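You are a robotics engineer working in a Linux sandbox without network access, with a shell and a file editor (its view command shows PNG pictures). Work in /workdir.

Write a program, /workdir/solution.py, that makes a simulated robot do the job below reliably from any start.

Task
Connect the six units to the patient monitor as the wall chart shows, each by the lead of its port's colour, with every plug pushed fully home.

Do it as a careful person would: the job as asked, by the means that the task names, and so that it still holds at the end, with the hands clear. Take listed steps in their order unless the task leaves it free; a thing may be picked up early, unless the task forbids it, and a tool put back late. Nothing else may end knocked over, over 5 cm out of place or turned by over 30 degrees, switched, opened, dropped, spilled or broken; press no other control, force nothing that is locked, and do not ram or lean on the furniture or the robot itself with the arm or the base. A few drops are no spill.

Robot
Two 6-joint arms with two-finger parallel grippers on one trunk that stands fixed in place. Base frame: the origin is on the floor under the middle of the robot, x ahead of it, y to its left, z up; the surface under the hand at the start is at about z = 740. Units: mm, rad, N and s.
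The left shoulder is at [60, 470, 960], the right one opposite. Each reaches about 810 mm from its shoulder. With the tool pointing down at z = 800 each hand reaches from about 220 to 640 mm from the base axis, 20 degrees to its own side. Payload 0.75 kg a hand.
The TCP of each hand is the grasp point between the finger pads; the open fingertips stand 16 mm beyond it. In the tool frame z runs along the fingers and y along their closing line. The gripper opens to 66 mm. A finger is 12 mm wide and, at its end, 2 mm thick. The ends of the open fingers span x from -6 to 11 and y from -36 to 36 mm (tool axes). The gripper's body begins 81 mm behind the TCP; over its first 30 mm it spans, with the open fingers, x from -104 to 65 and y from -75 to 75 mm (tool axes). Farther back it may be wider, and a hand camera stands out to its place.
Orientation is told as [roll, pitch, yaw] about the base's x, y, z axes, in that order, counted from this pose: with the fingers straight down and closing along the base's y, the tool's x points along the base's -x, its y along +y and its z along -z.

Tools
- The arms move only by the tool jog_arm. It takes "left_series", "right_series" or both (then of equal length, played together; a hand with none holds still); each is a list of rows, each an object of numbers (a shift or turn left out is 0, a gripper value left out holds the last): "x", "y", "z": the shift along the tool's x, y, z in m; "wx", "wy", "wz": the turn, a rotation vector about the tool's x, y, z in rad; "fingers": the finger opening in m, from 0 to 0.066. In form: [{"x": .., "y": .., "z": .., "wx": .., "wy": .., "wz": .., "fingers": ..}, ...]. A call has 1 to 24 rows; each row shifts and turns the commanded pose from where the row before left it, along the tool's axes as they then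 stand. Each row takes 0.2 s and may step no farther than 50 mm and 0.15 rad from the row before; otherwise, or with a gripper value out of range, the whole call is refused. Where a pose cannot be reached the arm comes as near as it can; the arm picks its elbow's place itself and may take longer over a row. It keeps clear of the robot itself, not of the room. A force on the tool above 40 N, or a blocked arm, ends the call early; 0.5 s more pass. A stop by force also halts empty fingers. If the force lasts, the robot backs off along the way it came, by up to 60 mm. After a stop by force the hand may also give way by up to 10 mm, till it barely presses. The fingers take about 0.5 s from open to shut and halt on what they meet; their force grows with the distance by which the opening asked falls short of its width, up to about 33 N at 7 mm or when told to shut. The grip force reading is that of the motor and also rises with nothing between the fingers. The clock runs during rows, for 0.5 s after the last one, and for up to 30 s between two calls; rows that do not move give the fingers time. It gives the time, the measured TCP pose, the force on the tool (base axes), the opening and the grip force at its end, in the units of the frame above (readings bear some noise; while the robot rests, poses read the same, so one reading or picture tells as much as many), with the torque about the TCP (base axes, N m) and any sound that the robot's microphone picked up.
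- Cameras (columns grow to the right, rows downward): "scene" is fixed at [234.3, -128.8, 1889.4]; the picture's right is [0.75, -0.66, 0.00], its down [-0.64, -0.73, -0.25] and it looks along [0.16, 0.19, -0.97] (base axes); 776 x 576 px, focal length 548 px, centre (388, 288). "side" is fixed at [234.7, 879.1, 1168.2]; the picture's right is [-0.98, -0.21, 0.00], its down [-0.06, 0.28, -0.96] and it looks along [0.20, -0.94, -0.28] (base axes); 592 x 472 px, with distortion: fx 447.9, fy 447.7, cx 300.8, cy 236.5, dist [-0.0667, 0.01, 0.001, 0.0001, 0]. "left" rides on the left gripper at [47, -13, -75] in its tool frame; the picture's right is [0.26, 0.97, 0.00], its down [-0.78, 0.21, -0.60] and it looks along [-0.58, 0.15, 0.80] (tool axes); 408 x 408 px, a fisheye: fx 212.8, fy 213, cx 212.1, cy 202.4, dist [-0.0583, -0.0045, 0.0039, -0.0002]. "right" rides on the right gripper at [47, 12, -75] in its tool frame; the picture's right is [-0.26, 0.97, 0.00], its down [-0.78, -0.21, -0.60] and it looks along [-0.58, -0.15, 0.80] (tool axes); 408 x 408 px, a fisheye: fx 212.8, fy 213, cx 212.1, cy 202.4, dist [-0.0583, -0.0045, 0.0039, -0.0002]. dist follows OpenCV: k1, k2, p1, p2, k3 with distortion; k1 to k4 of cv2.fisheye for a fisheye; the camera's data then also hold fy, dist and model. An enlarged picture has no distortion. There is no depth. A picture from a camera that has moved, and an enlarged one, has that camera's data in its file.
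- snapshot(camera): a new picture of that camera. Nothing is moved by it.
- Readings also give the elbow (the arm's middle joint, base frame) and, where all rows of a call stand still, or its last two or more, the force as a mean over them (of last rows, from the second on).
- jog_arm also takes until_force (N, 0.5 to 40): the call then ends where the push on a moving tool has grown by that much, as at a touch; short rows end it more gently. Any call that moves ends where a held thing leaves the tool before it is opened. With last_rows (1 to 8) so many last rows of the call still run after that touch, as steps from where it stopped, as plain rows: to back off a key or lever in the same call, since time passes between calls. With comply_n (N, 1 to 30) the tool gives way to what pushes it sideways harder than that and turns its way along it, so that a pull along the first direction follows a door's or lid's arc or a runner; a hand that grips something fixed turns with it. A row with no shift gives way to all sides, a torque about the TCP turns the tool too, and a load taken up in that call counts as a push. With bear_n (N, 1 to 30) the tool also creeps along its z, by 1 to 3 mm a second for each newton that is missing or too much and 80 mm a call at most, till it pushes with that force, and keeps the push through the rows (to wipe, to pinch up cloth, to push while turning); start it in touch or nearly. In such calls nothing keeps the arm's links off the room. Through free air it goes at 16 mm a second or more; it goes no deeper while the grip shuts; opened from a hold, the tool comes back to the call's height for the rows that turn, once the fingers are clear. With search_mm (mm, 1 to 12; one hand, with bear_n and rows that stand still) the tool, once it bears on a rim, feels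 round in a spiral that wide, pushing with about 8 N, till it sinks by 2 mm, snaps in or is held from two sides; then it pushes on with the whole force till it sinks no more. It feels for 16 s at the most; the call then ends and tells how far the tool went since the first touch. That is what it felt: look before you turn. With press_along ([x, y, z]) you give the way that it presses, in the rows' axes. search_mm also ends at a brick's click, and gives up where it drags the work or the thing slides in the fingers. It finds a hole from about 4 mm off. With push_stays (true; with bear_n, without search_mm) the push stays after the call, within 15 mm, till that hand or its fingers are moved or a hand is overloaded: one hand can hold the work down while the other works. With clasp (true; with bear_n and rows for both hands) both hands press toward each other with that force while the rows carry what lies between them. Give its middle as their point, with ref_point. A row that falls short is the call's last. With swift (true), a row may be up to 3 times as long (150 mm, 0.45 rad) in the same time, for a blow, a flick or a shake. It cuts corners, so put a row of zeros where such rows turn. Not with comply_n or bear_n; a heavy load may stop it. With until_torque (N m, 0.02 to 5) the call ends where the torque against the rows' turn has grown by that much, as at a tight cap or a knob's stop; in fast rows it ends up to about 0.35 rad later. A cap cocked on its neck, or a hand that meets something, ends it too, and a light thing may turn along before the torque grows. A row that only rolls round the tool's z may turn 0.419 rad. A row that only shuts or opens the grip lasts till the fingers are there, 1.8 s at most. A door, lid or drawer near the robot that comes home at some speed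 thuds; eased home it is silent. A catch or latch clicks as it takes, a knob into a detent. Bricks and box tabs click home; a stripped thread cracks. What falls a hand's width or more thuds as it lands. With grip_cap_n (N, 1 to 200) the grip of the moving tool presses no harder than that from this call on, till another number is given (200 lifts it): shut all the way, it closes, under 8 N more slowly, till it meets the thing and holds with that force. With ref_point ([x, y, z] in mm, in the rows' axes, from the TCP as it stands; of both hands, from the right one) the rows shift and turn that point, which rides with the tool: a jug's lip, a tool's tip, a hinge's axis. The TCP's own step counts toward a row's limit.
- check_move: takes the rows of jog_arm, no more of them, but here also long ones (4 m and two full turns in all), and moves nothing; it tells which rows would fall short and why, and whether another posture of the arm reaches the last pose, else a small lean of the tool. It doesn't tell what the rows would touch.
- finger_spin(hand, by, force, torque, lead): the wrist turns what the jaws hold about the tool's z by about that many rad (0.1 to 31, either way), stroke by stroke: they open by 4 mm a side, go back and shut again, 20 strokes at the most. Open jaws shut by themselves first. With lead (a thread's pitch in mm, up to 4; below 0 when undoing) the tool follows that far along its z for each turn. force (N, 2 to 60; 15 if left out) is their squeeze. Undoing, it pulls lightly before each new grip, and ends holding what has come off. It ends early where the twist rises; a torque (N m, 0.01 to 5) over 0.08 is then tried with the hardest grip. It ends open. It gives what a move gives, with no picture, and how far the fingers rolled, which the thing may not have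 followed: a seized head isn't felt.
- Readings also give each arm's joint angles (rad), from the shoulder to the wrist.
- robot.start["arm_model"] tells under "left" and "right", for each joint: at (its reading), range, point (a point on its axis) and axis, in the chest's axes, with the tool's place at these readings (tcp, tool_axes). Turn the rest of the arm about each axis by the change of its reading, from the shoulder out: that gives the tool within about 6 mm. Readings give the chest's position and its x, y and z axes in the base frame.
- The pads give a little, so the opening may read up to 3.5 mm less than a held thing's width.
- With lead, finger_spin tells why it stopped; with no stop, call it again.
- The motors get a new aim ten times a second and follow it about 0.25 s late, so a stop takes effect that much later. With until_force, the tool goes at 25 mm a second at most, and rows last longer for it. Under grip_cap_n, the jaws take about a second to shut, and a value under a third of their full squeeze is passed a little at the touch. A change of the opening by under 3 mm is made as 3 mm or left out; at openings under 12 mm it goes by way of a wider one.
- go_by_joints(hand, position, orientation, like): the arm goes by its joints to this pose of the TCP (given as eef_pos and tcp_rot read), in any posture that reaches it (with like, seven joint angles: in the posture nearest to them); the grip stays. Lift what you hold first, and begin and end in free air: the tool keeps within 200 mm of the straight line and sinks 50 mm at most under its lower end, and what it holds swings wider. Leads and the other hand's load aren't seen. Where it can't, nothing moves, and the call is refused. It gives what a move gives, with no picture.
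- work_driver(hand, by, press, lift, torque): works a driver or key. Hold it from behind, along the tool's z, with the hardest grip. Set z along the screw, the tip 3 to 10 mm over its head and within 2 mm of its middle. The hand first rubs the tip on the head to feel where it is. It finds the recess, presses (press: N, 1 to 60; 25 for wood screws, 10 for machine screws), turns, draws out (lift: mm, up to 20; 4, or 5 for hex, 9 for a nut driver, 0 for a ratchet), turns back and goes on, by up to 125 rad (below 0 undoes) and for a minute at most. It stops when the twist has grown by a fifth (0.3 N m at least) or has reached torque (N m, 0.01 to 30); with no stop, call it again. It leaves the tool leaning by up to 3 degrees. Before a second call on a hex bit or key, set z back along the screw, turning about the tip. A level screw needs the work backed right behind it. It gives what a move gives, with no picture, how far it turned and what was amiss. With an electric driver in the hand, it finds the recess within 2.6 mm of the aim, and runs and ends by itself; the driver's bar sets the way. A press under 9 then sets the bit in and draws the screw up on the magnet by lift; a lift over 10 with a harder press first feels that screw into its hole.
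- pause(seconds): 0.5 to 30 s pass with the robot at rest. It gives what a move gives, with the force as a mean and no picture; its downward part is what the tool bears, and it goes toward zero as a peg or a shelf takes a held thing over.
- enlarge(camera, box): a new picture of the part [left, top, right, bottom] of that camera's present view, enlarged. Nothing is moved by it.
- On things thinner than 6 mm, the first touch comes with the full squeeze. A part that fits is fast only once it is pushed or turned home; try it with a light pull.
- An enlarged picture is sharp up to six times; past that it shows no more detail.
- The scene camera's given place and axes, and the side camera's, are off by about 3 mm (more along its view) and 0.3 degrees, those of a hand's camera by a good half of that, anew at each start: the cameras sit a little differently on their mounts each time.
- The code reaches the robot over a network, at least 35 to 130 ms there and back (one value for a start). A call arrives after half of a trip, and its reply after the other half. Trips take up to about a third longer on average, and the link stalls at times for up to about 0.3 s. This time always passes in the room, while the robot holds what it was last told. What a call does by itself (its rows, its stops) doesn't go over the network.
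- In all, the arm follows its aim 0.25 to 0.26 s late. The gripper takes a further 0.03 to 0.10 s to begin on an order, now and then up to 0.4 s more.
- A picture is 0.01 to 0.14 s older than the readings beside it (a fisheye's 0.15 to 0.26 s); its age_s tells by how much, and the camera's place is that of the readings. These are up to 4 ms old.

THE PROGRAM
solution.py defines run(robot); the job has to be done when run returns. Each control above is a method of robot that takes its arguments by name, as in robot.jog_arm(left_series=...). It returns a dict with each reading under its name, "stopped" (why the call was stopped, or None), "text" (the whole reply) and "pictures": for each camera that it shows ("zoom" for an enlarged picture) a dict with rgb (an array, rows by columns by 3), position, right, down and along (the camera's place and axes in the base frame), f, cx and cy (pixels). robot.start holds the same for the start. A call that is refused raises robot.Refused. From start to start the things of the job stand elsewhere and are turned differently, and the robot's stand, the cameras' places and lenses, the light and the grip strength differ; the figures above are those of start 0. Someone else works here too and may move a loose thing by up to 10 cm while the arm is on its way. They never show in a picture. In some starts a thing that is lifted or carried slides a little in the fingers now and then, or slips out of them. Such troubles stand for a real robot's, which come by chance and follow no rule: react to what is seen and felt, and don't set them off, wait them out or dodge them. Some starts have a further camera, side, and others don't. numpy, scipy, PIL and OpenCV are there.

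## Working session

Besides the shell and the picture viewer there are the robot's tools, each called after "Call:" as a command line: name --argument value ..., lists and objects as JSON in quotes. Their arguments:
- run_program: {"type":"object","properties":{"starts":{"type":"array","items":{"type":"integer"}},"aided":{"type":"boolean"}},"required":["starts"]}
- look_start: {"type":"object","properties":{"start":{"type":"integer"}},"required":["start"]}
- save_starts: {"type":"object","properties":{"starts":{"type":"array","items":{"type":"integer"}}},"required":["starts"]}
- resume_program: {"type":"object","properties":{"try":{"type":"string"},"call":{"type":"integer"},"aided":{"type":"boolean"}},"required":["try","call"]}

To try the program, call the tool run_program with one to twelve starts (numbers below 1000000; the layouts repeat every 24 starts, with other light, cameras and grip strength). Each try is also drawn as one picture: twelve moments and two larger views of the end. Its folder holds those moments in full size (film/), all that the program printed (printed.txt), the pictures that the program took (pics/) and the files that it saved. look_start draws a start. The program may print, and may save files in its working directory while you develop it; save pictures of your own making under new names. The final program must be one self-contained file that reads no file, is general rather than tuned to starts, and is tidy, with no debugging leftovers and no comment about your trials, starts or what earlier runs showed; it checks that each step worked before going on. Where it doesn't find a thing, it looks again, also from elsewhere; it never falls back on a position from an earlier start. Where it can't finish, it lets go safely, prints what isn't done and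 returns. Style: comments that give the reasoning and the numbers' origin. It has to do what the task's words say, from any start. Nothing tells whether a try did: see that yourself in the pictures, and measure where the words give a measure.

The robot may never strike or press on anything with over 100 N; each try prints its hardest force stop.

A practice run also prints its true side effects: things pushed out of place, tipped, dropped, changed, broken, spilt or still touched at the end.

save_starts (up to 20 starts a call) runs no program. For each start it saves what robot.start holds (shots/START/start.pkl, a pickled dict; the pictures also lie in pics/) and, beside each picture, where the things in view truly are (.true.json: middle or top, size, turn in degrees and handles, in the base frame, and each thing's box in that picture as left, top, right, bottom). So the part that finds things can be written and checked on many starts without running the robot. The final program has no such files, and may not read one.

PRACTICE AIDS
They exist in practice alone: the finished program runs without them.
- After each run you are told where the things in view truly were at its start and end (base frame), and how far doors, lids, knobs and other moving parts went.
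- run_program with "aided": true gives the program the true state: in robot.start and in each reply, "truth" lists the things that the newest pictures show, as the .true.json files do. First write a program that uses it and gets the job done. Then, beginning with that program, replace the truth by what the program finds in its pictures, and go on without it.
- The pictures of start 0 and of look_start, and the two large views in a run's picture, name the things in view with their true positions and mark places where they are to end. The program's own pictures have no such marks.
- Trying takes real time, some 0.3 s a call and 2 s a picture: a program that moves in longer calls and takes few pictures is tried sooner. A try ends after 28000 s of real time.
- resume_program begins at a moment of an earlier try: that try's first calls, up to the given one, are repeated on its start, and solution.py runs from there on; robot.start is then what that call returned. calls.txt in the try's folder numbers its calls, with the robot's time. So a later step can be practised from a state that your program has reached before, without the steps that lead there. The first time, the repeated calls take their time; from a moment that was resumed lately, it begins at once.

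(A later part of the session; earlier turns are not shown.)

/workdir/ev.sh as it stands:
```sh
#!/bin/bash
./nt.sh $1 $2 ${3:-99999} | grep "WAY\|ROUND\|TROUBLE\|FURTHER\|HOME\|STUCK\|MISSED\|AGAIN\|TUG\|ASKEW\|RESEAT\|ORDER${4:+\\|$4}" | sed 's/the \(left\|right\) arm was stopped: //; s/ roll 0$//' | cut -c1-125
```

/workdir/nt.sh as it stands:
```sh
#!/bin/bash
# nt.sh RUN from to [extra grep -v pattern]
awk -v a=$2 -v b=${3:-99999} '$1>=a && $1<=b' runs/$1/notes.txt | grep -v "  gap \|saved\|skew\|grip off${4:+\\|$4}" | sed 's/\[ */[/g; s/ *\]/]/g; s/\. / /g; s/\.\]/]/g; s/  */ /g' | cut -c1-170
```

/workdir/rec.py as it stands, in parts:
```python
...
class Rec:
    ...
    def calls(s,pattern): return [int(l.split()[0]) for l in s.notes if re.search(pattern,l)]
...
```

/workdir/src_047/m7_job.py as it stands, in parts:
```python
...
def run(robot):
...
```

Call:
run_program --starts '[191,194,198,201,205,206,207,209,214,215,222,231]'

```text
start 191: the program ran to its end; ended at 2183 s after 1372 calls; force stops 1, the hardest at 40 N; side effects: none; picture: runs/047_start191/film.png
truly, at the start (base frame, mm): red lead middle [373.0, 430.0, 747.0]; red plug middle [309.0, 555.0, 747.0], turned 13.0 degrees; red plug middle [354.0, 565.0, 747.0], turned 13.0 degrees; blue lead middle [335.0, 361.0, 743.0]; blue plug middle [279.0, 476.0, 747.0], turned 16.0 degrees; blue plug middle [323.0, 489.0, 747.0], turned 16.0 degrees; yellow lead middle [325.0, 4.0, 743.0]; yellow plug middle [285.0, 99.0, 747.0], turned 10.0 degrees; yellow plug middle [330.0, 107.0, 747.0], turned 10.0 degrees; orange lead middle [335.0, 205.0, 743.0]; orange plug middle [392.0, 119.0, 747.0], turned -133.0 degrees; orange plug middle [424.0, 153.0, 747.0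], turned -133.0 degrees; green lead middle [349.0, -180.0, 743.0]; green plug middle [381.0, -305.0, 747.0], turned -155.0 degrees; green plug middle [423.0, -286.0, 747.0], turned -155.0 degrees; black lead middle [473.0, -95.0, 743.0]
truly, at the end (base frame, mm): red lead middle [345.0, 296.0, 758.0]; red plug middle [423.0, 476.0, 779.0], turned -74.0 degrees; red plug middle [488.0, 190.0, 780.0], turned -78.0 degrees; blue lead middle [364.0, 247.0, 762.0]; blue plug middle [444.0, 388.0, 780.0], turned -77.0 degrees; blue plug middle [496.0, 155.0, 780.0], turned -78.0 degrees; yellow lead middle [386.0, 243.0, 765.0]; yellow plug middle [474.0, 301.0, 780.0], turned -78.0 degrees; yellow plug middle [491.0, 227.0, 780.0], turned -77.0 degrees; orange lead middle [477.0, 46.0, 800.0]; orange plug middle [522.0, -62.0, 780.0], turned -139.0 degrees; orange plug middle [530.0, 51.0, 780.0], turned -77.0 degrees; green lead middle [470.0, -71.0, 761.0]; green plug middle [577.0, -216.0, 781.0], turned -59.0 degrees; green plug middle [506.0, 119.0, 780.0], turned -76.0 degrees; black lead middle [478.0, -72.0, 758.0]
302 something lies under the fingers
328 something lies under the fingers
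392 something lies under the fingers
678 the black cable is no longer where it was
718 the left arm was stopped: out of reach
744 the black cable is no longer where it was
796 the black plug is not seen in the fingers
824 the left arm was stopped: stopped in row 6 (left hand): the arm was blocked (hand on something outside); the commanded pose is now the measured one
931 a device that stands off the rail cannot be reached
980 a device that stands off the rail cannot be reached
996 the right arm was stopped: stopped in row 3 (right hand): the force on the tool passed its limit at 40 N (the readings are from after the stop); the commanded pose is now the measured one
1014 a device that stands off the rail cannot be reached
1069 a device that stands off the rail cannot be reached
1109 a device that stands off the rail cannot be reached
home 12 set()
calls 1372 real 4355 s, in calls 3822 s

start 194: the program ran to its end; ended at 1339 s after 901 calls; force stops 0; side effects: none; picture: runs/047_start194/film.png
truly, at the start (base frame, mm): red lead middle [306.0, 110.0, 743.0]; red plug middle [221.0, 225.0, 747.0], turned 27.0 degrees; red plug middle [262.0, 246.0, 747.0], turned 27.0 degrees; blue lead middle [335.0, 248.0, 743.0]; blue plug middle [304.0, 372.0, 747.0], turned 4.0 degrees; blue plug middle [350.0, 375.0, 747.0], turned 4.0 degrees; yellow lead middle [370.0, -203.0, 746.0]; yellow plug middle [279.0, -154.0, 747.0], turned 47.0 degrees; yellow plug middle [326.0, -105.0, 747.0], turned 37.0 degrees; orange lead middle [427.0, 49.0, 743.0]; orange plug middle [383.0, -45.0, 747.0], turned 168.0 degrees; orange plug middle [428.0, -54.0, 747.0], turned 168.0 degrees; green lead middle [407.0, -306.0, 744.0]; green plug middle [343.0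, -418.0, 747.0], turned 163.0 degrees; green plug middle [390.0, -437.0, 747.0], turned 165.0 degrees; black lead middle [389.0, -240.0, 745.0]
truly, at the end (base frame, mm): red lead middle [351.0, 169.0, 760.0]; red plug middle [430.0, 355.0, 781.0], turned -73.0 degrees; red plug middle [486.0, 26.0, 780.0], turned -82.0 degrees; blue lead middle [367.0, 102.0, 760.0]; blue plug middle [450.0, 248.0, 780.0], turned -79.0 degrees; blue plug middle [491.0, -10.0, 780.0], turned -82.0 degrees; yellow lead middle [391.0, 80.0, 761.0]; yellow plug middle [475.0, 148.0, 780.0], turned -79.0 degrees; yellow plug middle [490.0, 63.0, 780.0], turned -81.0 degrees; orange lead middle [429.0, -175.0, 792.0]; orange plug middle [532.0, -210.0, 780.0], turned -85.0 degrees; orange plug middle [519.0, -115.0, 780.0], turned -81.0 degrees; green lead middle [471.0, -203.0, 776.0]; green plug middle [540.0, -315.0, 780.0], turned 96.0 degrees; green plug middle [499.0, -45.0, 780.0], turned -81.0 degrees; black lead middle [455.0, -247.0, 761.0]
728 no loose green plug was found
761 no loose green plug was found
home 12 set()
calls 901 real 2859 s, in calls 2590 s

start 198: the program ran to its end; ended at 2195 s after 1351 calls; force stops 1, the hardest at 40 N; side effects: none; picture: runs/047_start198/film.png
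truly, at the start (base frame, mm): red lead middle [316.0, 455.0, 743.0]; red plug middle [360.0, 591.0, 747.0], turned -27.0 degrees; red plug middle [401.0, 569.0, 747.0], turned -27.0 degrees; blue lead middle [407.0, 322.0, 744.0]; blue plug middle [356.0, 439.0, 747.0], turned 14.0 degrees; blue plug middle [401.0, 449.0, 747.0], turned 14.0 degrees; yellow lead middle [310.0, -17.0, 745.0]; yellow plug middle [233.0, 62.0, 747.0], turned 33.0 degrees; yellow plug middle [310.0, 89.0, 747.0], turned 15.0 degrees; orange lead middle [407.0, 240.0, 744.0]; orange plug middle [401.0, 136.0, 747.0], turned -172.0 degrees; orange plug middle [447.0, 146.0, 747.0], turned -170.0 degrees; green lead middle [429.0, -294.0, 795.0]; green plug middle [357.0, -374.0, 747.0], turned 155.0 degrees; green plug middle [398.0, -394.0, 747.0], turned 155.0 degrees; black lead middle [306.0, -100.0, 743.0]
truly, at the end (base frame, mm): red lead middle [376.0, 325.0, 763.0]; red plug middle [499.0, 471.0, 780.0], turned -92.0 degrees; red plug middle [481.0, 162.0, 780.0], turned -96.0 degrees; blue lead middle [444.0, 158.0, 763.0]; blue plug middle [484.0, 330.0, 779.0], turned -53.0 degrees; blue plug middle [478.0, 127.0, 779.0], turned -96.0 degrees; yellow lead middle [408.0, 243.0, 770.0]; yellow plug middle [495.0, 197.0, 780.0], turned -96.0 degrees; yellow plug middle [497.0, 275.0, 780.0], turned -88.0 degrees; orange lead middle [443.0, 75.0, 764.0]; orange plug middle [424.0, -10.0, 780.0], turned -159.0 degrees; orange plug middle [478.0, 18.0, 780.0], turned -96.0 degrees; green lead middle [447.0, -31.0, 822.0]; green plug middle [476.0, 90.0, 780.0], turned -94.0 degrees; green plug middle [469.0, -186.0, 780.0], turned -94.0 degrees; black lead middle [358.0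, -93.0, 758.0]
299 the left arm was stopped: out of reach
636 no loose yellow plug was found
671 no loose yellow plug was found
1085 the blue plug is no longer where it was
1107 the blue plug lies out of reach
1155 the blue plug lies out of reach
1336 the orange port of the orange unit was not found
home 12 set()
calls 1351 real 4727 s, in calls 4209 s

start 201: the program ran to its end; ended at 2861 s after 1605 calls; force stops 10, the hardest at 43 N; side effects: none; picture: runs/047_start201/film.png
truly, at the start (base frame, mm): red lead middle [293.0, 111.0, 743.0]; red plug middle [212.0, 201.0, 747.0], turned 16.0 degrees; red plug middle [256.0, 213.0, 747.0], turned 16.0 degrees; blue lead middle [347.0, 138.0, 773.0]; blue plug middle [312.0, 239.0, 747.0], turned 0.0 degrees; blue plug middle [358.0, 239.0, 747.0], turned 0.0 degrees; yellow lead middle [320.0, -78.0, 743.0]; yellow plug middle [274.0, 14.0, 747.0], turned 14.0 degrees; yellow plug middle [319.0, 25.0, 747.0], turned 14.0 degrees; orange lead middle [398.0, 74.0, 744.0]; orange plug middle [421.0, -27.0, 747.0], turned -154.0 degrees; orange plug middle [462.0, -7.0, 747.0], turned -154.0 degrees; green lead middle [371.0, -320.0, 743.0]; green plug middle [366.0, -450.0, 747.0], turned -172.0 degrees; green plug middle [412.0, -443.0, 747.0], turned -172.0 degrees; black lead middle [463.0, -177.0, 743.0]
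truly, at the end (base frame, mm): red lead middle [385.0, 123.0, 756.0]; red plug middle [436.0, 320.0, 780.0], turned -58.0 degrees; red plug middle [497.0, 9.0, 780.0], turned -78.0 degrees; blue lead middle [293.0, -180.0, 751.0]; blue plug middle [380.0, -283.0, 749.0], turned -161.0 degrees; blue plug middle [363.0, -77.0, 749.0], turned 171.0 degrees; yellow lead middle [365.0, -14.0, 768.0]; yellow plug middle [292.0, 41.0, 780.0], turned -34.0 degrees; yellow plug middle [502.0, 47.0, 780.0], turned -79.0 degrees; orange lead middle [452.0, -201.0, 768.0]; orange plug middle [546.0, -206.0, 780.0], turned -110.0 degrees; orange plug middle [535.0, -130.0, 780.0], turned 138.0 degrees; green lead middle [430.0, -206.0, 760.0]; green plug middle [559.0, -310.0, 780.0], turned -81.0 degrees; green plug middle [513.0, -61.0, 780.0], turned -78.0 degrees; black lead middle [434.0, -258.0, 756.0]
675 the right arm cannot follow a line
1179 something lies under the fingers
1227 something lies under the fingers
1288 the left arm was stopped: stopped in row 5 (left hand): the force on the tool passed its limit at 40 N (the readings are from after the stop); the commanded pose is now the measured one
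1334 the yellow port of the yellow unit was not found
1412 the yellow port of the yellow unit was not found
1428 the cameras find no place to look from
1452 the cameras find no place to look from
1457 the yellow plug lies out of reach
1471 the cameras find no place to look from
1499 the yellow lead cannot be taken by its cable
1516 the yellow lead cannot be taken by its cable
1528 the cameras find no place to look from
1550 the right arm was stopped: stopped in row 9 (right hand): the force on the tool passed its limit at 40 N (the readings are from after the stop); the commanded pose is now the measured one
1564 the right arm was stopped: stopped in row 9 (right hand): the force on the tool passed its limit at 40 N (the readings are from after the stop); the commanded pose is now the measured one
1582 the cameras find no place to look from
1587 the yellow plug lies out of reach
1604 the yellow lead cannot be taken by its cable
home 9 set()
calls 1605 real 5776 s, in calls 5009 s

start 205: the program ran to its end; ended at 1143 s after 808 calls; force stops 1, the hardest at 40 N; side effects: none; picture: runs/047_start205/film.png
truly, at the start (base frame, mm): red lead middle [262.0, 114.0, 743.0]; red plug middle [263.0, 257.0, 747.0], turned -10.0 degrees; red plug middle [308.0, 249.0, 747.0], turned -10.0 degrees; blue lead middle [333.0, 199.0, 743.0]; blue plug middle [344.0, 330.0, 747.0], turned -25.0 degrees; blue plug middle [385.0, 311.0, 747.0], turned -25.0 degrees; yellow lead middle [298.0, -143.0, 743.0]; yellow plug middle [288.0, -40.0, 747.0], turned -7.0 degrees; yellow plug middle [334.0, -45.0, 747.0], turned -7.0 degrees; orange lead middle [454.0, 38.0, 743.0]; orange plug middle [420.0, -60.0, 747.0], turned 174.0 degrees; orange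 plug middle [466.0, -64.0, 747.0], turned 174.0 degrees; green lead middle [555.0, -368.0, 795.0]; green plug middle [484.0, -443.0, 747.0], turned 154.0 degrees; green plug middle [526.0, -464.0, 747.0], turned 154.0 degrees; black lead middle [412.0, -230.0, 743.0]
truly, at the end (base frame, mm): red lead middle [370.0, 228.0, 759.0]; red plug middle [447.0, 417.0, 780.0], turned -77.0 degrees; red plug middle [501.0, 76.0, 780.0], turned -82.0 degrees; blue lead middle [387.0, 159.0, 760.0]; blue plug middle [464.0, 316.0, 780.0], turned -81.0 degrees; blue plug middle [506.0, 40.0, 780.0], turned -82.0 degrees; yellow lead middle [463.0, 158.0, 762.0]; yellow plug middle [506.0, 112.0, 780.0], turned -81.0 degrees; yellow plug middle [488.0, 227.0, 780.0], turned -81.0 degrees; orange lead middle [443.0, -123.0, 763.0]; orange plug middle [545.0, -152.0, 780.0], turned -81.0 degrees; orange plug middle [532.0, -66.0, 780.0], turned -81.0 degrees; green lead middle [423.0, -129.0, 763.0]; green plug middle [550.0, -241.0, 780.0], turned -83.0 degrees; green plug middle [513.0, 4.0, 780.0], turned -81.0 degrees; black lead middle [431.0, -211.0, 758.0]
586 the fingers shut on 20 mm, not on the black plug alone
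home 12 set()
calls 808 real 2459 s, in calls 2209 s

start 206: the program ran to its end; ended at 1113 s after 750 calls; force stops 1, the hardest at 40 N; side effects: none; picture: runs/047_start206/film.png
truly, at the start (base frame, mm): red lead middle [248.0, 255.0, 743.0]; red plug middle [248.0, 398.0, 747.0], turned -9.0 degrees; red plug middle [294.0, 390.0, 747.0], turned -9.0 degrees; blue lead middle [449.0, 233.0, 743.0]; blue plug middle [384.0, 343.0, 747.0], turned 20.0 degrees; blue plug middle [427.0, 359.0, 747.0], turned 20.0 degrees; yellow lead middle [333.0, -136.0, 744.0]; yellow plug middle [318.0, -28.0, 747.0], turned -5.0 degrees; yellow plug middle [384.0, -47.0, 747.0], turned -12.0 degrees; orange lead middle [430.0, -3.0, 743.0]; orange plug middle [438.0, -106.0, 747.0], turned -162.0 degrees; orange plug middle [482.0, -92.0, 747.0], turned -162.0 degrees; green lead middle [351.0, -186.0, 745.0]; green plug middle [362.0, -308.0, 747.0], turned -153.0 degrees; green plug middle [403.0, -310.0, 747.0], turned -171.0 degrees; black lead middle [444.0, -237.0, 745.0]
truly, at the end (base frame, mm): red lead middle [385.0, 198.0, 759.0]; red plug middle [459.0, 388.0, 780.0], turned -68.0 degrees; red plug middle [527.0, 78.0, 780.0], turned -79.0 degrees; blue lead middle [410.0, 139.0, 756.0]; blue plug middle [481.0, 284.0, 780.0], turned -71.0 degrees; blue plug middle [534.0, 43.0, 780.0], turned -80.0 degrees; yellow lead middle [432.0, 128.0, 765.0]; yellow plug middle [513.0, 200.0, 780.0], turned 101.0 degrees; yellow plug middle [530.0, 115.0, 780.0], turned -78.0 degrees; orange lead middle [480.0, -123.0, 761.0]; orange plug middle [583.0, -146.0, 780.0], turned -79.0 degrees; orange plug middle [566.0, -61.0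, 780.0], turned -78.0 degrees; green lead middle [470.0, -147.0, 761.0]; green plug middle [596.0, -260.0, 781.0], turned -82.0 degrees; green plug middle [543.0, 8.0, 780.0], turned -78.0 degrees; black lead middle [479.0, -205.0, 758.0]
567 the right arm was stopped: stopped (right hand): the force on the tool passed its limit at 40 N (the readings are from after the stop); the commanded pose is now the measured one
home 12 set()
calls 750 real 2417 s, in calls 2218 s

start 207: the program ran to its end; ended at 1216 s after 859 calls; force stops 3, the hardest at 40 N; side effects: none; picture: runs/047_start207/film.png
truly, at the start (base frame, mm): red lead middle [574.0, 432.0, 799.0]; red plug middle [519.0, 521.0, 747.0], turned 25.0 degrees; red plug middle [561.0, 541.0, 747.0], turned 25.0 degrees; blue lead middle [414.0, 327.0, 743.0]; blue plug middle [472.0, 440.0, 747.0], turned -37.0 degrees; blue plug middle [508.0, 413.0, 747.0], turned -37.0 degrees; yellow lead middle [345.0, 39.0, 743.0]; yellow plug middle [347.0, 142.0, 747.0], turned -14.0 degrees; yellow plug middle [391.0, 131.0, 747.0], turned -14.0 degrees; orange lead middle [424.0, 61.0, 743.0]; orange plug middle [389.0, -36.0, 747.0], turned 173.0 degrees; orange plug middle [435.0, -42.0, 747.0], turned 173.0 degrees; green lead middle [330.0, -103.0, 743.0]; green plug middle [297.0, -215.0, 747.0], turned 163.0 degrees; green plug middle [341.0, -229.0, 747.0], turned 163.0 degrees; black lead middle [398.0, -203.0, 743.0]
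truly, at the end (base frame, mm): red lead middle [466.0, 281.0, 771.0]; red plug middle [595.0, 440.0, 781.0], turned -99.0 degrees; red plug middle [543.0, 104.0, 780.0], turned -99.0 degrees; blue lead middle [459.0, 223.0, 761.0]; blue plug middle [576.0, 345.0, 781.0], turned -104.0 degrees; blue plug middle [538.0, 69.0, 780.0], turned -99.0 degrees; yellow lead middle [469.0, 191.0, 762.0]; yellow plug middle [571.0, 215.0, 780.0], turned -99.0 degrees; yellow plug middle [559.0, 138.0, 780.0], turned -99.0 degrees; orange lead middle [427.0, -67.0, 764.0]; orange plug middle [513.0, -135.0, 780.0], turned -108.0 degrees; orange plug middle [531.0, -40.0, 780.0], turned -99.0 degrees; green lead middle [411.0, -90.0, 757.0]; green plug middle [492.0, -242.0, 780.0], turned -100.0 degrees; green plug middle [534.0, 33.0, 780.0], turned -98.0 degrees; black lead middle [395.0, -128.0, 758.0]
home 12 set()
calls 859 real 2505 s, in calls 2309 s

start 209: the program ran to its end; ended at 2320 s after 1414 calls; force stops 0; side effects: none; picture: runs/047_start209/film.png
truly, at the start (base frame, mm): red lead middle [413.0, 241.0, 743.0]; red plug middle [456.0, 377.0, 747.0], turned -27.0 degrees; red plug middle [497.0, 356.0, 747.0], turned -27.0 degrees; blue lead middle [465.0, 26.0, 746.0]; blue plug middle [473.0, 149.0, 747.0], turned -10.0 degrees; blue plug middle [519.0, 142.0, 747.0], turned -10.0 degrees; yellow lead middle [328.0, -243.0, 743.0]; yellow plug middle [274.0, -155.0, 747.0], turned 19.0 degrees; yellow plug middle [318.0, -140.0, 747.0], turned 19.0 degrees; orange lead middle [460.0, 19.0, 743.0]; orange plug middle [413.0, -73.0, 747.0], turned 166.0 degrees; orange plug middle [457.0, -84.0, 747.0], turned 166.0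 degrees; green lead middle [438.0, -519.0, 790.0]; green plug middle [352.0, -582.0, 747.0], turned 144.0 degrees; green plug middle [390.0, -609.0, 747.0], turned 144.0 degrees; black lead middle [392.0, -303.0, 743.0]
truly, at the end (base frame, mm): red lead middle [428.0, 109.0, 762.0]; red plug middle [554.0, 267.0, 781.0], turned -94.0 degrees; red plug middle [514.0, -70.0, 780.0], turned -97.0 degrees; blue lead middle [447.0, 38.0, 767.0]; blue plug middle [542.0, 162.0, 780.0], turned 85.0 degrees; blue plug middle [511.0, -106.0, 780.0], turned 83.0 degrees; yellow lead middle [439.0, 27.0, 764.0]; yellow plug middle [543.0, 66.0, 780.0], turned -96.0 degrees; yellow plug middle [528.0, -36.0, 780.0], turned -96.0 degrees; orange lead middle [411.0, -252.0, 760.0]; orange plug middle [501.0, -313.0, 780.0], turned -96.0 degrees; orange plug middle [511.0, -215.0, 780.0], turned -95.0 degrees; green lead middle [390.0, -260.0, 762.0]; green plug middle [509.0, -143.0, 780.0], turned -93.0 degrees; green plug middle [481.0, -393.0, 781.0], turned 80.0 degrees; black lead middle [411.0, -316.0, 783.0]
461 the blue plug is no longer where it was
504 something lies under the fingers
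561 the left arm was stopped: stopped in row 6 (left hand): the held thing left the tool; the commanded pose is now the measured one
616 the left arm was stopped: stopped in row 7 (left hand): the held thing left the tool; the commanded pose is now the measured one
933 the green plug lies out of reach
953 the green plug lies out of reach
1000 the green plug lies out of reach
1045 the green plug lies out of reach
1090 the green plug lies out of reach
1206 the right arm was stopped: out of reach
home 12 set()
calls 1414 real 4566 s, in calls 4012 s

start 214: the program ran to its end; ended at 2922 s after 1678 calls; force stops 5, the hardest at 40 N; side effects: none; picture: runs/047_start214/film.png
truly, at the start (base frame, mm): red lead middle [357.0, 277.0, 744.0]; red plug middle [253.0, 376.0, 747.0], turned 37.0 degrees; red plug middle [290.0, 401.0, 747.0], turned 33.0 degrees; blue lead middle [368.0, 415.0, 743.0]; blue plug middle [319.0, 533.0, 747.0], turned 12.0 degrees; blue plug middle [364.0, 543.0, 747.0], turned 12.0 degrees; yellow lead middle [326.0, 105.0, 743.0]; yellow plug middle [317.0, 208.0, 747.0], turned -8.0 degrees; yellow plug middle [363.0, 201.0, 747.0], turned -8.0 degrees; orange lead middle [399.0, 263.0, 743.0]; orange plug middle [430.0, 166.0, 747.0], turned -149.0 degrees; orange plug middle [471.0, 188.0, 747.0], turned -148.0 degrees; green lead middle [375.0, -13.0, 743.0]; green plug middle [357.0, -142.0, 747.0], turned -178.0 degrees; green plug middle [403.0, -140.0, 747.0], turned -178.0 degrees; black lead middle [437.0, -123.0, 743.0]
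truly, at the end (base frame, mm): red lead middle [394.0, 366.0, 767.0]; red plug middle [437.0, 558.0, 780.0], turned -75.0 degrees; red plug middle [511.0, 240.0, 780.0], turned -78.0 degrees; blue lead middle [400.0, 316.0, 772.0]; blue plug middle [461.0, 460.0, 780.0], turned -76.0 degrees; blue plug middle [519.0, 206.0, 780.0], turned -79.0 degrees; yellow lead middle [406.0, 301.0, 775.0]; yellow plug middle [493.0, 366.0, 780.0], turned -77.0 degrees; yellow plug middle [513.0, 278.0, 780.0], turned -77.0 degrees; orange lead middle [468.0, 24.0, 760.0]; orange plug middle [576.0, -4.0, 780.0], turned -77.0 degrees; orange plug middle [544.0, 100.0, 780.0], turned -77.0 degrees; green lead middle [459.0, 19.0, 756.0]; green plug middle [588.0, -96.0, 780.0], turned -84.0 degrees; green plug middle [529.0, 170.0, 780.0], turned -77.0 degrees; black lead middle [402.0, 118.0, 752.0]
539 the left arm was stopped: out of reach
717 the cameras find no place to look from
836 the black plug is no longer where it was
880 the black plug is no longer where it was
933 the black plug lies out of reach
963 the left arm was stopped: stopped in row 6 (left hand): the arm was blocked; the commanded pose is now the measured one
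987 the black plug lies out of reach
1016 something lies under the fingers
1335 the black plug lies out of reach
1383 the black plug lies out of reach
1472 the black plug lies out of reach
1530 the black plug lies out of reach
1579 the black plug lies out of reach
1596 the black cable is no longer where it was
1619 the black plug lies out of reach
1636 the black cable is no longer where it was
1660 the black plug lies out of reach
1677 the black cable is no longer where it was
home 11 {('orange', 'monitor')}
calls 1678 real 5378 s, in calls 4677 s

start 215: the program ran to its end; ended at 1297 s after 905 calls; force stops 1, the hardest at 40 N; side effects: none; picture: runs/047_start215/film.png
truly, at the start (base frame, mm): red lead middle [373.0, 430.0, 747.0]; red plug middle [309.0, 555.0, 747.0], turned 13.0 degrees; red plug middle [354.0, 565.0, 747.0], turned 13.0 degrees; blue lead middle [335.0, 361.0, 743.0]; blue plug middle [279.0, 476.0, 747.0], turned 16.0 degrees; blue plug middle [323.0, 489.0, 747.0], turned 16.0 degrees; yellow lead middle [325.0, 4.0, 743.0]; yellow plug middle [285.0, 99.0, 747.0], turned 10.0 degrees; yellow plug middle [330.0, 107.0, 747.0], turned 10.0 degrees; orange lead middle [335.0, 205.0, 743.0]; orange plug middle [392.0, 119.0, 747.0], turned -133.0 degrees; orange plug middle [424.0, 153.0, 747.0], turned -133.0 degrees; green lead middle [349.0, -180.0, 743.0]; green plug middle [381.0, -305.0, 747.0], turned -155.0 degrees; green plug middle [423.0, -286.0, 747.0], turned -155.0 degrees; black lead middle [473.0, -95.0, 743.0]
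truly, at the end (base frame, mm): red lead middle [356.0, 286.0, 757.0]; red plug middle [423.0, 479.0, 779.0], turned -76.0 degrees; red plug middle [496.0, 155.0, 780.0], turned -78.0 degrees; blue lead middle [374.0, 232.0, 761.0]; blue plug middle [444.0, 388.0, 780.0], turned -77.0 degrees; blue plug middle [504.0, 120.0, 780.0], turned -78.0 degrees; yellow lead middle [392.0, 226.0, 766.0]; yellow plug middle [474.0, 301.0, 780.0], turned -77.0 degrees; yellow plug middle [498.0, 193.0, 780.0], turned -77.0 degrees; orange lead middle [456.0, -49.0, 762.0]; orange plug middle [554.0, -55.0, 780.0], turned -76.0 degrees; orange plug middle [538.0, 17.0, 780.0], turned -77.0 degrees; green lead middle [435.0, -61.0, 762.0]; green plug middle [569.0, -159.0, 781.0], turned -77.0 degrees; green plug middle [514.0, 85.0, 780.0], turned -77.0 degrees; black lead middle [443.0, -125.0, 758.0]
home 12 set()
calls 905 real 2683 s, in calls 2451 s

start 222: the program ran to its end; ended at 2478 s after 1397 calls; force stops 1, the hardest at 43 N; side effects: none; picture: runs/047_start222/film.png
truly, at the start (base frame, mm): red lead middle [316.0, 455.0, 743.0]; red plug middle [360.0, 591.0, 747.0], turned -27.0 degrees; red plug middle [401.0, 569.0, 747.0], turned -27.0 degrees; blue lead middle [407.0, 322.0, 744.0]; blue plug middle [356.0, 439.0, 747.0], turned 14.0 degrees; blue plug middle [401.0, 449.0, 747.0], turned 14.0 degrees; yellow lead middle [310.0, -17.0, 745.0]; yellow plug middle [233.0, 62.0, 747.0], turned 33.0 degrees; yellow plug middle [310.0, 89.0, 747.0], turned 15.0 degrees; orange lead middle [407.0, 240.0, 744.0]; orange plug middle [401.0, 136.0, 747.0], turned -172.0 degrees; orange plug middle [447.0, 146.0, 747.0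], turned -170.0 degrees; green lead middle [429.0, -294.0, 795.0]; green plug middle [357.0, -374.0, 747.0], turned 155.0 degrees; green plug middle [398.0, -394.0, 747.0], turned 155.0 degrees; black lead middle [306.0, -100.0, 743.0]
truly, at the end (base frame, mm): red lead middle [375.0, 309.0, 759.0]; red plug middle [498.0, 455.0, 780.0], turned -93.0 degrees; red plug middle [484.0, 153.0, 780.0], turned -93.0 degrees; blue lead middle [383.0, 255.0, 761.0]; blue plug middle [482.0, 117.0, 780.0], turned 87.0 degrees; blue plug middle [494.0, 366.0, 780.0], turned 88.0 degrees; yellow lead middle [418.0, 219.0, 764.0]; yellow plug middle [496.0, 188.0, 780.0], turned -93.0 degrees; yellow plug middle [500.0, 279.0, 780.0], turned 87.0 degrees; orange lead middle [395.0, -15.0, 757.0]; orange plug middle [483.0, -79.0, 780.0], turned -93.0 degrees; orange plug middle [487.0, 8.0, 780.0], turned -93.0 degrees; green lead middle [361.0, -69.0, 758.0]; green plug middle [302.0, -104.0, 753.0], turned -105.0 degrees; green plug middle [322.0, 30.0, 751.0], turned 141.0 degrees; black lead middle [371.0, -72.0, 753.0]
388 the left arm cannot follow a line
417 the left arm cannot follow a line
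478 the fingers shut on 0 mm, not on the blue plug alone
773 the left arm cannot follow a line
870 the left arm cannot follow a line
902 the left arm cannot follow a line
1000 the right arm was stopped: stopped (right hand): the force on the tool passed its limit at 43 N (the readings are from after the stop); the commanded pose is now the measured one
1007 the green plug lies out of reach
1024 a device that stands off the rail cannot be reached
1034 the green plug lies out of reach
1080 a device that stands off the rail cannot be reached
1093 the green plug lies out of reach
1142 a device that stands off the rail cannot be reached
1163 the left arm was stopped: out of reach
1208 a device that stands off the rail cannot be reached
1226 the green plug lies out of reach
1270 a device that stands off the rail cannot be reached
1396 a device that stands off the rail cannot be reached
home 10 set()
calls 1397 real 4799 s, in calls 4123 s

start 231: the program ran to its end; ended at 1536 s after 939 calls; force stops 1, the hardest at 40 N; side effects: none; picture: runs/047_start231/film.png
truly, at the start (base frame, mm): red lead middle [574.0, 432.0, 799.0]; red plug middle [519.0, 521.0, 747.0], turned 25.0 degrees; red plug middle [561.0, 541.0, 747.0], turned 25.0 degrees; blue lead middle [414.0, 327.0, 743.0]; blue plug middle [472.0, 440.0, 747.0], turned -37.0 degrees; blue plug middle [508.0, 413.0, 747.0], turned -37.0 degrees; yellow lead middle [345.0, 39.0, 743.0]; yellow plug middle [347.0, 142.0, 747.0], turned -14.0 degrees; yellow plug middle [391.0, 131.0, 747.0], turned -14.0 degrees; orange lead middle [424.0, 61.0, 743.0]; orange plug middle [389.0, -36.0, 747.0], turned 173.0 degrees; orange plug middle [435.0, -42.0, 747.0], turned 173.0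 degrees; green lead middle [330.0, -103.0, 743.0]; green plug middle [297.0, -215.0, 747.0], turned 163.0 degrees; green plug middle [341.0, -229.0, 747.0], turned 163.0 degrees; black lead middle [398.0, -203.0, 743.0]
truly, at the end (base frame, mm): red lead middle [519.0, 275.0, 772.0]; red plug middle [543.0, 102.0, 780.0], turned -99.0 degrees; red plug middle [595.0, 438.0, 780.0], turned -98.0 degrees; blue lead middle [454.0, 211.0, 761.0]; blue plug middle [577.0, 324.0, 781.0], turned -98.0 degrees; blue plug middle [538.0, 67.0, 780.0], turned -99.0 degrees; yellow lead middle [469.0, 186.0, 763.0]; yellow plug middle [571.0, 215.0, 780.0], turned -103.0 degrees; yellow plug middle [559.0, 136.0, 780.0], turned -99.0 degrees; orange lead middle [427.0, -67.0, 765.0]; orange plug middle [513.0, -133.0, 780.0], turned -108.0 degrees; orange plug middle [532.0, -41.0, 780.0], turned -99.0 degrees; green lead middle [410.0, -91.0, 757.0]; green plug middle [492.0, -242.0, 780.0], turned -99.0 degrees; green plug middle [534.0, 31.0, 780.0], turned -98.0 degrees; black lead middle [394.0, -128.0, 758.0]
370 the fingers shut on 0 mm, not on the orange plug alone
home 12 set()
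calls 939 real 3055 s, in calls 2721 s
```

```bash
cd /workdir; for r in 222 198 191; do echo == $r; ./ev.sh 047_start$r 0 1150 "covering\|CROSSED" | cut -c1-110 | awk '!/TROUBLE a device/' ; done
```

```text
== 222
72 ROUND green off [358 -373 747 -3 1 -114] right [20 1 0 6] [268 -369 -74]
111 ROUND orange aloft [443 155 747 -2 1 -81] left [0 0 20 6] [345 136 88]
236 covering set()
236 ORDER ('orange', 'blue', 'yellow', 'black', 'green', 'red')
243 WAY orange monitor [351 151 751 16 12 77] left [45 0 0 1] 
275 HOME orange monitor [30.8 0.3 0.6]
283 WAY orange orange [305 -37 747 -3 -1 -97] right [25 0 0 1] 
286 WAY orange orange [305 -38 750 15 -3 -97] right [25 0 0 1] 
319 STUCK orange orange [25.7 6.2 0.2]
342 AGAIN ora/ora stuck
363 AGAIN ora/ora home
382 ROUND blue blue [351 -59 749 5 1 61] left [-25 0 0 6] [295 33 81] pivot
388 TROUBLE the left arm cannot follow a line
411 ROUND blue blue [351 -60 748 7 3 61] left [-25 0 0 6] [295 33 81] pivot
417 TROUBLE the left arm cannot follow a line
437 TUG blue [351 -60 748 7 3 61] [326 -109 747 0 0 60] right [0 0 0 2] [322 -189 747 0 0 60]
462 ROUND blue blue [355 -140 748 3 4 51] left [0 0 -28 6] [336 131 91] pivot
478 TROUBLE the fingers shut on 0 mm, not on the blue plug alone
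498 TUG blue [355 -140 748 3 4 51] [329 -193 747 0 0 40] right [0 0 0 2] [343 -353 747 0 0 40]
522 ROUND blue blue [400 -269 747 1 4 23] right [20 0 0 6] [293 36 83] 
548 ROUND blue blue [293 34 748 0 -1 87] left [20 0 0 6] [436 568 67] pivot
584 HOME blue blue [10.2 1 -0.3]
602 WAY blue monitor [371 137 748 -2 1 -60] left [45 0 0 1] 
628 HOME blue monitor [10.1 0.3 0.1]
645 ROUND yellow monitor [206 87 746 0 3 159] left [45 0 0 6] [383 80 -41] pivot
688 HOME yellow monitor [30.7 -0.3 -0.2]
696 WAY yellow yellow [373 262 746 -2 -1 123] left [25 0 0 1] 
728 HOME yellow yellow [31.8 0.6 -0.2]
740 ROUND black monitor [438 -137 749 -0 1 -65] right [30 0 12 6] [318 -132 -85] 
769 ROUND black monitor [336 -135 748 -3 -1 -62] left [30 0 12 6] [335 -165 -82] pivot
773 TROUBLE the left arm cannot follow a line
796 WAY black monitor [336 -136 756 -0 2 -60] left [45 0 0 1] 
821 HOME black monitor [10.8 0.6 0.2]
831 WAY black black [284 -240 748 -0 0 -75] right [25 0 0 1] 
854 HOME black black [12 -2.8 -0.6]
863 ROUND green monitor [341 -105 748 1 0 153] left [0 0 28 6] [311 -104 -107] pivot
870 TROUBLE the left arm cannot follow a line
897 ROUND green monitor [341 -105 748 4 -1 155] left [0 0 20 6] [311 -104 -105] pivot
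902 TROUBLE the left arm cannot follow a line
920 TUG green [341 -105 748 4 -1 155] [380 -133 747 0 0 120] right [45 1 0 2] [416 -235 747 0 0 120]
957 ROUND green monitor [426 -387 746 2 -0 -120] right [20 1 0 6] [324 47 -100] 
1000 TROUBLE stopped (right hand): the force on the tool passed its limit at 43 N (the readings are from after
1007 TROUBLE the green plug lies out of reach
1034 TROUBLE the green plug lies out of reach
1050 TUG green [333 -19 755 -63 19 -176] [370 -28 747 0 0 110] right [20 0 0 2] [387 -109 747 0 0 110]
1093 TROUBLE the green plug lies out of reach
1108 TUG green [393 -122 741 -81 13 -156] [446 -115 747 0 0 -30] right [-25 1 0 2] [443 -175 747 0 0 -30]
== 198
75 ROUND green off [357 -373 748 -4 1 -115] right [20 1 0 6] [267 -369 -75]
106 ROUND orange aloft [444 155 747 -2 2 -81] left [0 0 20 6] [346 135 87]
234 covering {('blue', 'black')}
234 ORDER ('blue', 'orange', 'yellow', 'black', 'green', 'red')
239 ROUND blue blue [304 -67 745 -7 2 77] left [0 0 0 6] [280 54 97] pivot
273 HOME blue blue [10.2 0.6 -0.4]
289 WAY blue monitor [381 77 748 0 3 -68] left [45 0 0 1] 
299 TROUBLE out of reach
313 WAY blue monitor [420 100 745 1 5 -39] left [45 0 0 1] 
336 HOME blue monitor [10.4 0.7 0.2]
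353 WAY orange monitor [367 190 747 16 26 68] left [45 0 0 1] 
355 ROUND orange monitor [368 186 750 -1 -21 53] left [30 0 -12 6] [424 93 13] pivot
357 WAY orange monitor [368 186 753 13 11 63] left [45 0 0 1] 
366 ASKEW [440 39 748 0 0 0]
389 MISSED orange monitor [-0.3 -8.1 3.7]
414 STUCK orange monitor [20.5 -0.2 0]
433 AGAIN ora/mon stuck
456 AGAIN ora/mon stuck
475 AGAIN ora/mon home
485 ROUND orange orange [315 27 747 2 -0 -101] right [0 0 0 6] [371 -66 -81] pivot
527 STUCK orange orange [28.6 7.3 -0.3]
542 AGAIN ora/ora stuck
565 AGAIN ora/ora home
576 WAY yellow yellow [307 139 738 -7 -0 105] left [35 0 0 1] 
608 HOME yellow yellow [32.1 0.3 -0.4]
636 TROUBLE no loose yellow plug was found
671 TROUBLE no loose yellow plug was found
686 TUG yellow [192 242 748 0 0 170] [242 245 748 0 0 170] left [20 0 0 2] [379 178 748 0 0 170]
713 ROUND yellow monitor [272 193 745 5 -1 162] left [45 0 0 6] [333 221 -38] pivot
755 STUCK yellow monitor [35.7 2.7 0.1]
774 AGAIN yel/mon home
785 WAY black monitor [355 -192 749 -2 -1 -78] right [45 0 0 1] 
811 HOME black monitor [12.4 0.2 0.2]
819 WAY black black [316 -174 749 -3 2 -72] right [45 0 0 1] 
845 HOME black black [12.4 -1.9 -0.5]
858 ROUND green monitor [373 -361 748 -0 -3 -108] right [20 0 0 6] [324 -89 -68] 
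860 ROUND green monitor [372 -363 751 1 -14 -110] right [20 0 0 6] [325 -61 -70] 
895 WAY green monitor [377 -149 748 -3 -1 -80] left [45 0 0 1] 
924 HOME green monitor [14.3 1 0]
937 ROUND green green [403 -202 749 -3 -4 -103] right [-25 0 0 6] [346 -139 -63] pivot
973 HOME green green [16.2 -0 -0.3]
982 WAY red monitor [400 571 747 0 -0 63] left [45 0 0 1] 
1009 HOME red monitor [10.4 0.5 -0]
1017 WAY red red [361 537 747 0 -1 82] left [45 0 0 1] 
1044 HOME red red [10.5 0.4 -0.4]
1082 ROUND blue monitor [472 110 746 -78 0 44] left [-25 1 33 6] [337 176 84] 
1085 TROUBLE the blue plug is no longer where it was
1107 TROUBLE the blue plug lies out of reach
1122 TUG blue [471 112 747 -0 1 41] [430 79 748 0 0 -80] left [0 0 20 2] [332 124 748 0 0 -80]
== 191
187 covering {('red', 'blue')}
187 ORDER ('orange', 'yellow', 'black', 'green', 'red', 'blue')
194 ROUND orange orange [387 123 747 1 0 -43] right [0 0 28 6] [400 64 17] pivot
233 HOME orange orange [32.3 -0 -0.6]
245 WAY orange monitor [430 40 750 5 -3 74] right [45 0 0 1] 
276 HOME orange monitor [31.5 0.5 0.9]
289 WAY yellow yellow [283 59 748 2 -1 102] left [25 0 0 1] 
302 TROUBLE something lies under the fingers
315 WAY yellow yellow [283 59 747 2 0 102] left [25 0 0 1] 
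328 TROUBLE something lies under the fingers
348 TUG yellow [283 59 747 2 0 102] [295 4 748 0 0 100] right [20 0 0 2] [393 25 748 0 0 100]
379 WAY yellow yellow [379 78 742 -0 1 101] left [25 0 0 1] 
392 TROUBLE something lies under the fingers
412 TUG yellow [379 78 742 -0 1 101] [389 20 748 0 0 100] right [20 0 0 2] [387 -62 748 0 0 100]
437 ROUND yellow yellow [371 -6 745 -1 -1 105] left [0 0 0 6] [329 47 105] pivot
480 HOME yellow yellow [32.1 -0 -1.2]
488 WAY yellow monitor [389 164 747 -4 -3 -56] left [45 0 0 1] 
518 HOME yellow monitor [31.2 -0.6 -0]
528 ROUND black monitor [500 -237 750 -3 -0 -89] right [20 0 0 6] [368 -50 -69] 
566 WAY black monitor [438 -79 748 -5 1 -81] left [45 0 0 1] 
570 CROSSED
586 TUG black [438 -79 748 -5 1 -81] [429 -25 748 0 0 100] right [20 0 0 2] [368 64 748 0 0 100]
656 WAY black monitor [407 -1 742 -4 3 -82] left [45 0 0 1] 
660 CROSSED
676 TUG black [407 -1 742 -4 3 -82] [396 58 748 0 0 100] left [20 0 0 2] [406 204 748 0 0 100]
678 TROUBLE the black cable is no longer where it was
709 WAY black monitor [405 -6 749 -1 1 -81] left [45 0 0 1] 
718 TROUBLE out of reach
742 TUG black [405 -6 749 -1 1 -81] [408 66 748 0 0 140] left [20 1 0 2] [402 187 748 0 0 140]
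744 TROUBLE the black cable is no longer where it was
774 WAY black monitor [429 42 754 2 -4 -47] left [45 0 0 1] 
777 ROUND black monitor [427 43 751 0 0 133] left [0 0 -20 6] [408 131 73] pivot
796 TROUBLE the black plug is not seen in the fingers
821 TUG black [427 43 751 0 0 133] [494 116 748 0 0 90] left [30 0 -28 2] [415 201 748 0 0 90]
824 TROUBLE stopped in row 6 (left hand): the arm was blocked (hand on something outside); the commanded pose 
899 WAY black monitor [422 112 748 -2 1 -69] left [45 0 0 1] 
925 HOME black monitor [11.1 -0.5 -0]
938 ROUND black black [351 -32 749 -3 1 -102] right [20 0 0 6] [357 -62 -102] pivot
975 HOME black black [11.8 -0.7 -0.5]
986 ROUND green monitor [421 -284 754 -0 -5 -67] right [45 0 0 6] [456 123 53] 
996 TROUBLE stopped in row 3 (right hand): the force on the tool passed its limit at 40 N (the readings are fr
1043 TUG green [473 78 748 -1 0 49] [437 35 748 0 0 50] left [20 0 0 2] [370 61 748 0 0 50]
1077 WAY green monitor [404 102 750 -2 2 55] left [45 0 0 1] 
1104 HOME green monitor [14.5 -0.5 0.2]
1119 WAY green green [385 -198 748 0 2 -77] right [25 0 0 1] 
1148 HOME green green [15.4 -1.8 -0.5]
```

```bash
cd /workdir && export OMP_NUM_THREADS=1 && diff src_046/m6_ways.py src_047/m6_ways.py | grep -A12 -B3 "own" | head -50; grep -H "pieces\|aloft" runs/047_*/notes.txt | sed 's/runs.047_start//; s/.notes.txt//; s/  */ /g' | cut -c1-130; python3 - <<'E'
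from rec import *
import subprocess
args=[]
for r in ('046_start150','047_start198','047_start222'):
    R=Rec(r);n=R.calls('ROUND .* aloft')[0]
    ss=[i for i,(m,k,_) in enumerate(R.log) if m=='snapshot' and i>n];s=ss[0];e=s
    while R.log[e+1][0]=='enlarge': e+=1
    args.append('%s:[(%d,%d),(%d,%d)]'%(r,n-8,n,s,e))
print(args)
subprocess.run(['python3','mo.py','0.85','2']+args)
E
```

```text
<         plugs = sorted(plugs, key=lambda T: -sizes[pieces[norm((P - T[:3, 3])[..., :2]) < 6]].max())
<         return plugs if (sizes > 700).sum() == (sizes > 180).sum() == 2 else []
---
>         own = [sizes[pieces[norm((P - T[:3, 3])[..., :2]) < 6]].max(initial=0) for T in plugs]
>         linked = (sizes > 700).sum() == (sizes > 180).sum() == 2 and len(set(own)) == len(own)
>         return [plugs[i] for i in np.argsort(own)[::-1]] * int(linked)
466a460,464
>         def bare(view, T):
>             zone = apply(T, lattice(np.r_[-12:13:3], np.r_[-15:16:2], [0]))
>             return (view.clutter(apply(T, lattice(np.r_[-12:13:3], np.r_[-15:-5:2, 7:16:2], [0]))).mean() < .2
>                     and all(view.cover(zone, other, .4).mean() < .08 for other, _ in self.home if other != colour))
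> 
473,474c471,472
<                 strands += [raised(T, BODY[2] - 2.5) for T in find_shapes(view, CABLE_SHAPE, colour, middle, 105, self.off_table)
<                             if view.clutter(apply(T, lattice(np.r_[-12:13:3], np.r_[-15:-5:2, 7:16:2], [0]))).mean() < .2]
---
>                 found = find_shapes(view, CABLE_SHAPE, colour, middle, 105, self.off_table)
>                 strands += [raised(T, BODY[2] - 2.5) for T in found if bare(view, T)]
191:82 pieces yellow [6049, 0, 0]
191:87 pieces orange [5542, 0, 0, 0]
194:82 pieces yellow [4211, 1893, 0, 0]
194:87 pieces orange [4841, 0, 0]
194:89 ROUND yellow aloft [ 331. -110. 737. 3. -3. 129.] right [20. 0. 0. 6.] [ 398. -153. -81.]
198:98 pieces yellow [5326, 0, 0]
198:104 pieces orange [3334, 2771, 0, 0]
198:106 ROUND orange aloft [444. 155. 747. -2. 2. -81.] left [ 0. 0. 20. 6.] [346. 135. 87.]
201:81 pieces yellow [4671, 0]
201:86 pieces orange [3238, 3145, 0, 0]
201:88 ROUND orange aloft [420. -16. 747. -3. 0. -64.] right [ 0. 0. 12. 6.] [ 466. -260. -78.]
205:102 pieces yellow [4598, 0, 0]
205:107 pieces orange [5689, 150, 43, 2]
206:78 pieces yellow [3715, 2336, 0, 0]
206:83 pieces orange [5932, 0, 0, 0]
206:85 ROUND yellow aloft [311. -35. 744. -2. -3. 86.] left [20. 1. 0. 6.] [325. 218. 107.]
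207:96 pieces yellow [6009, 0]
207:101 pieces orange [5513, 0, 0, 0]
209:93 pieces yellow [4360, 0]
209:98 pieces orange [3114, 1588, 1523, 10]
214:77 pieces yellow [5881, 0]
214:82 pieces orange [3438, 1595, 0, 0]
214:84 ROUND orange aloft [424. 172. 748. -1. 1. -59.] left [45. 0. 0. 6.] [ 460. -106. -71.]
215:79 pieces yellow [5427, 0]
215:84 pieces orange [4588, 0, 0]
222:104 pieces yellow [4781, 0]
222:109 pieces orange [3161, 2693, 0]
222:111 ROUND orange aloft [443. 155. 747. -2. 1. -81.] left [ 0. 0. 20. 6.] [345. 136. 88.]
231:101 pieces yellow [4641, 0]
231:106 pieces orange [5151, 0, 0]
['046_start150:[(94,102),(122,124)]', '047_start198:[(98,106),(128,131)]', '047_start222:[(103,111),(133,135)]']
```

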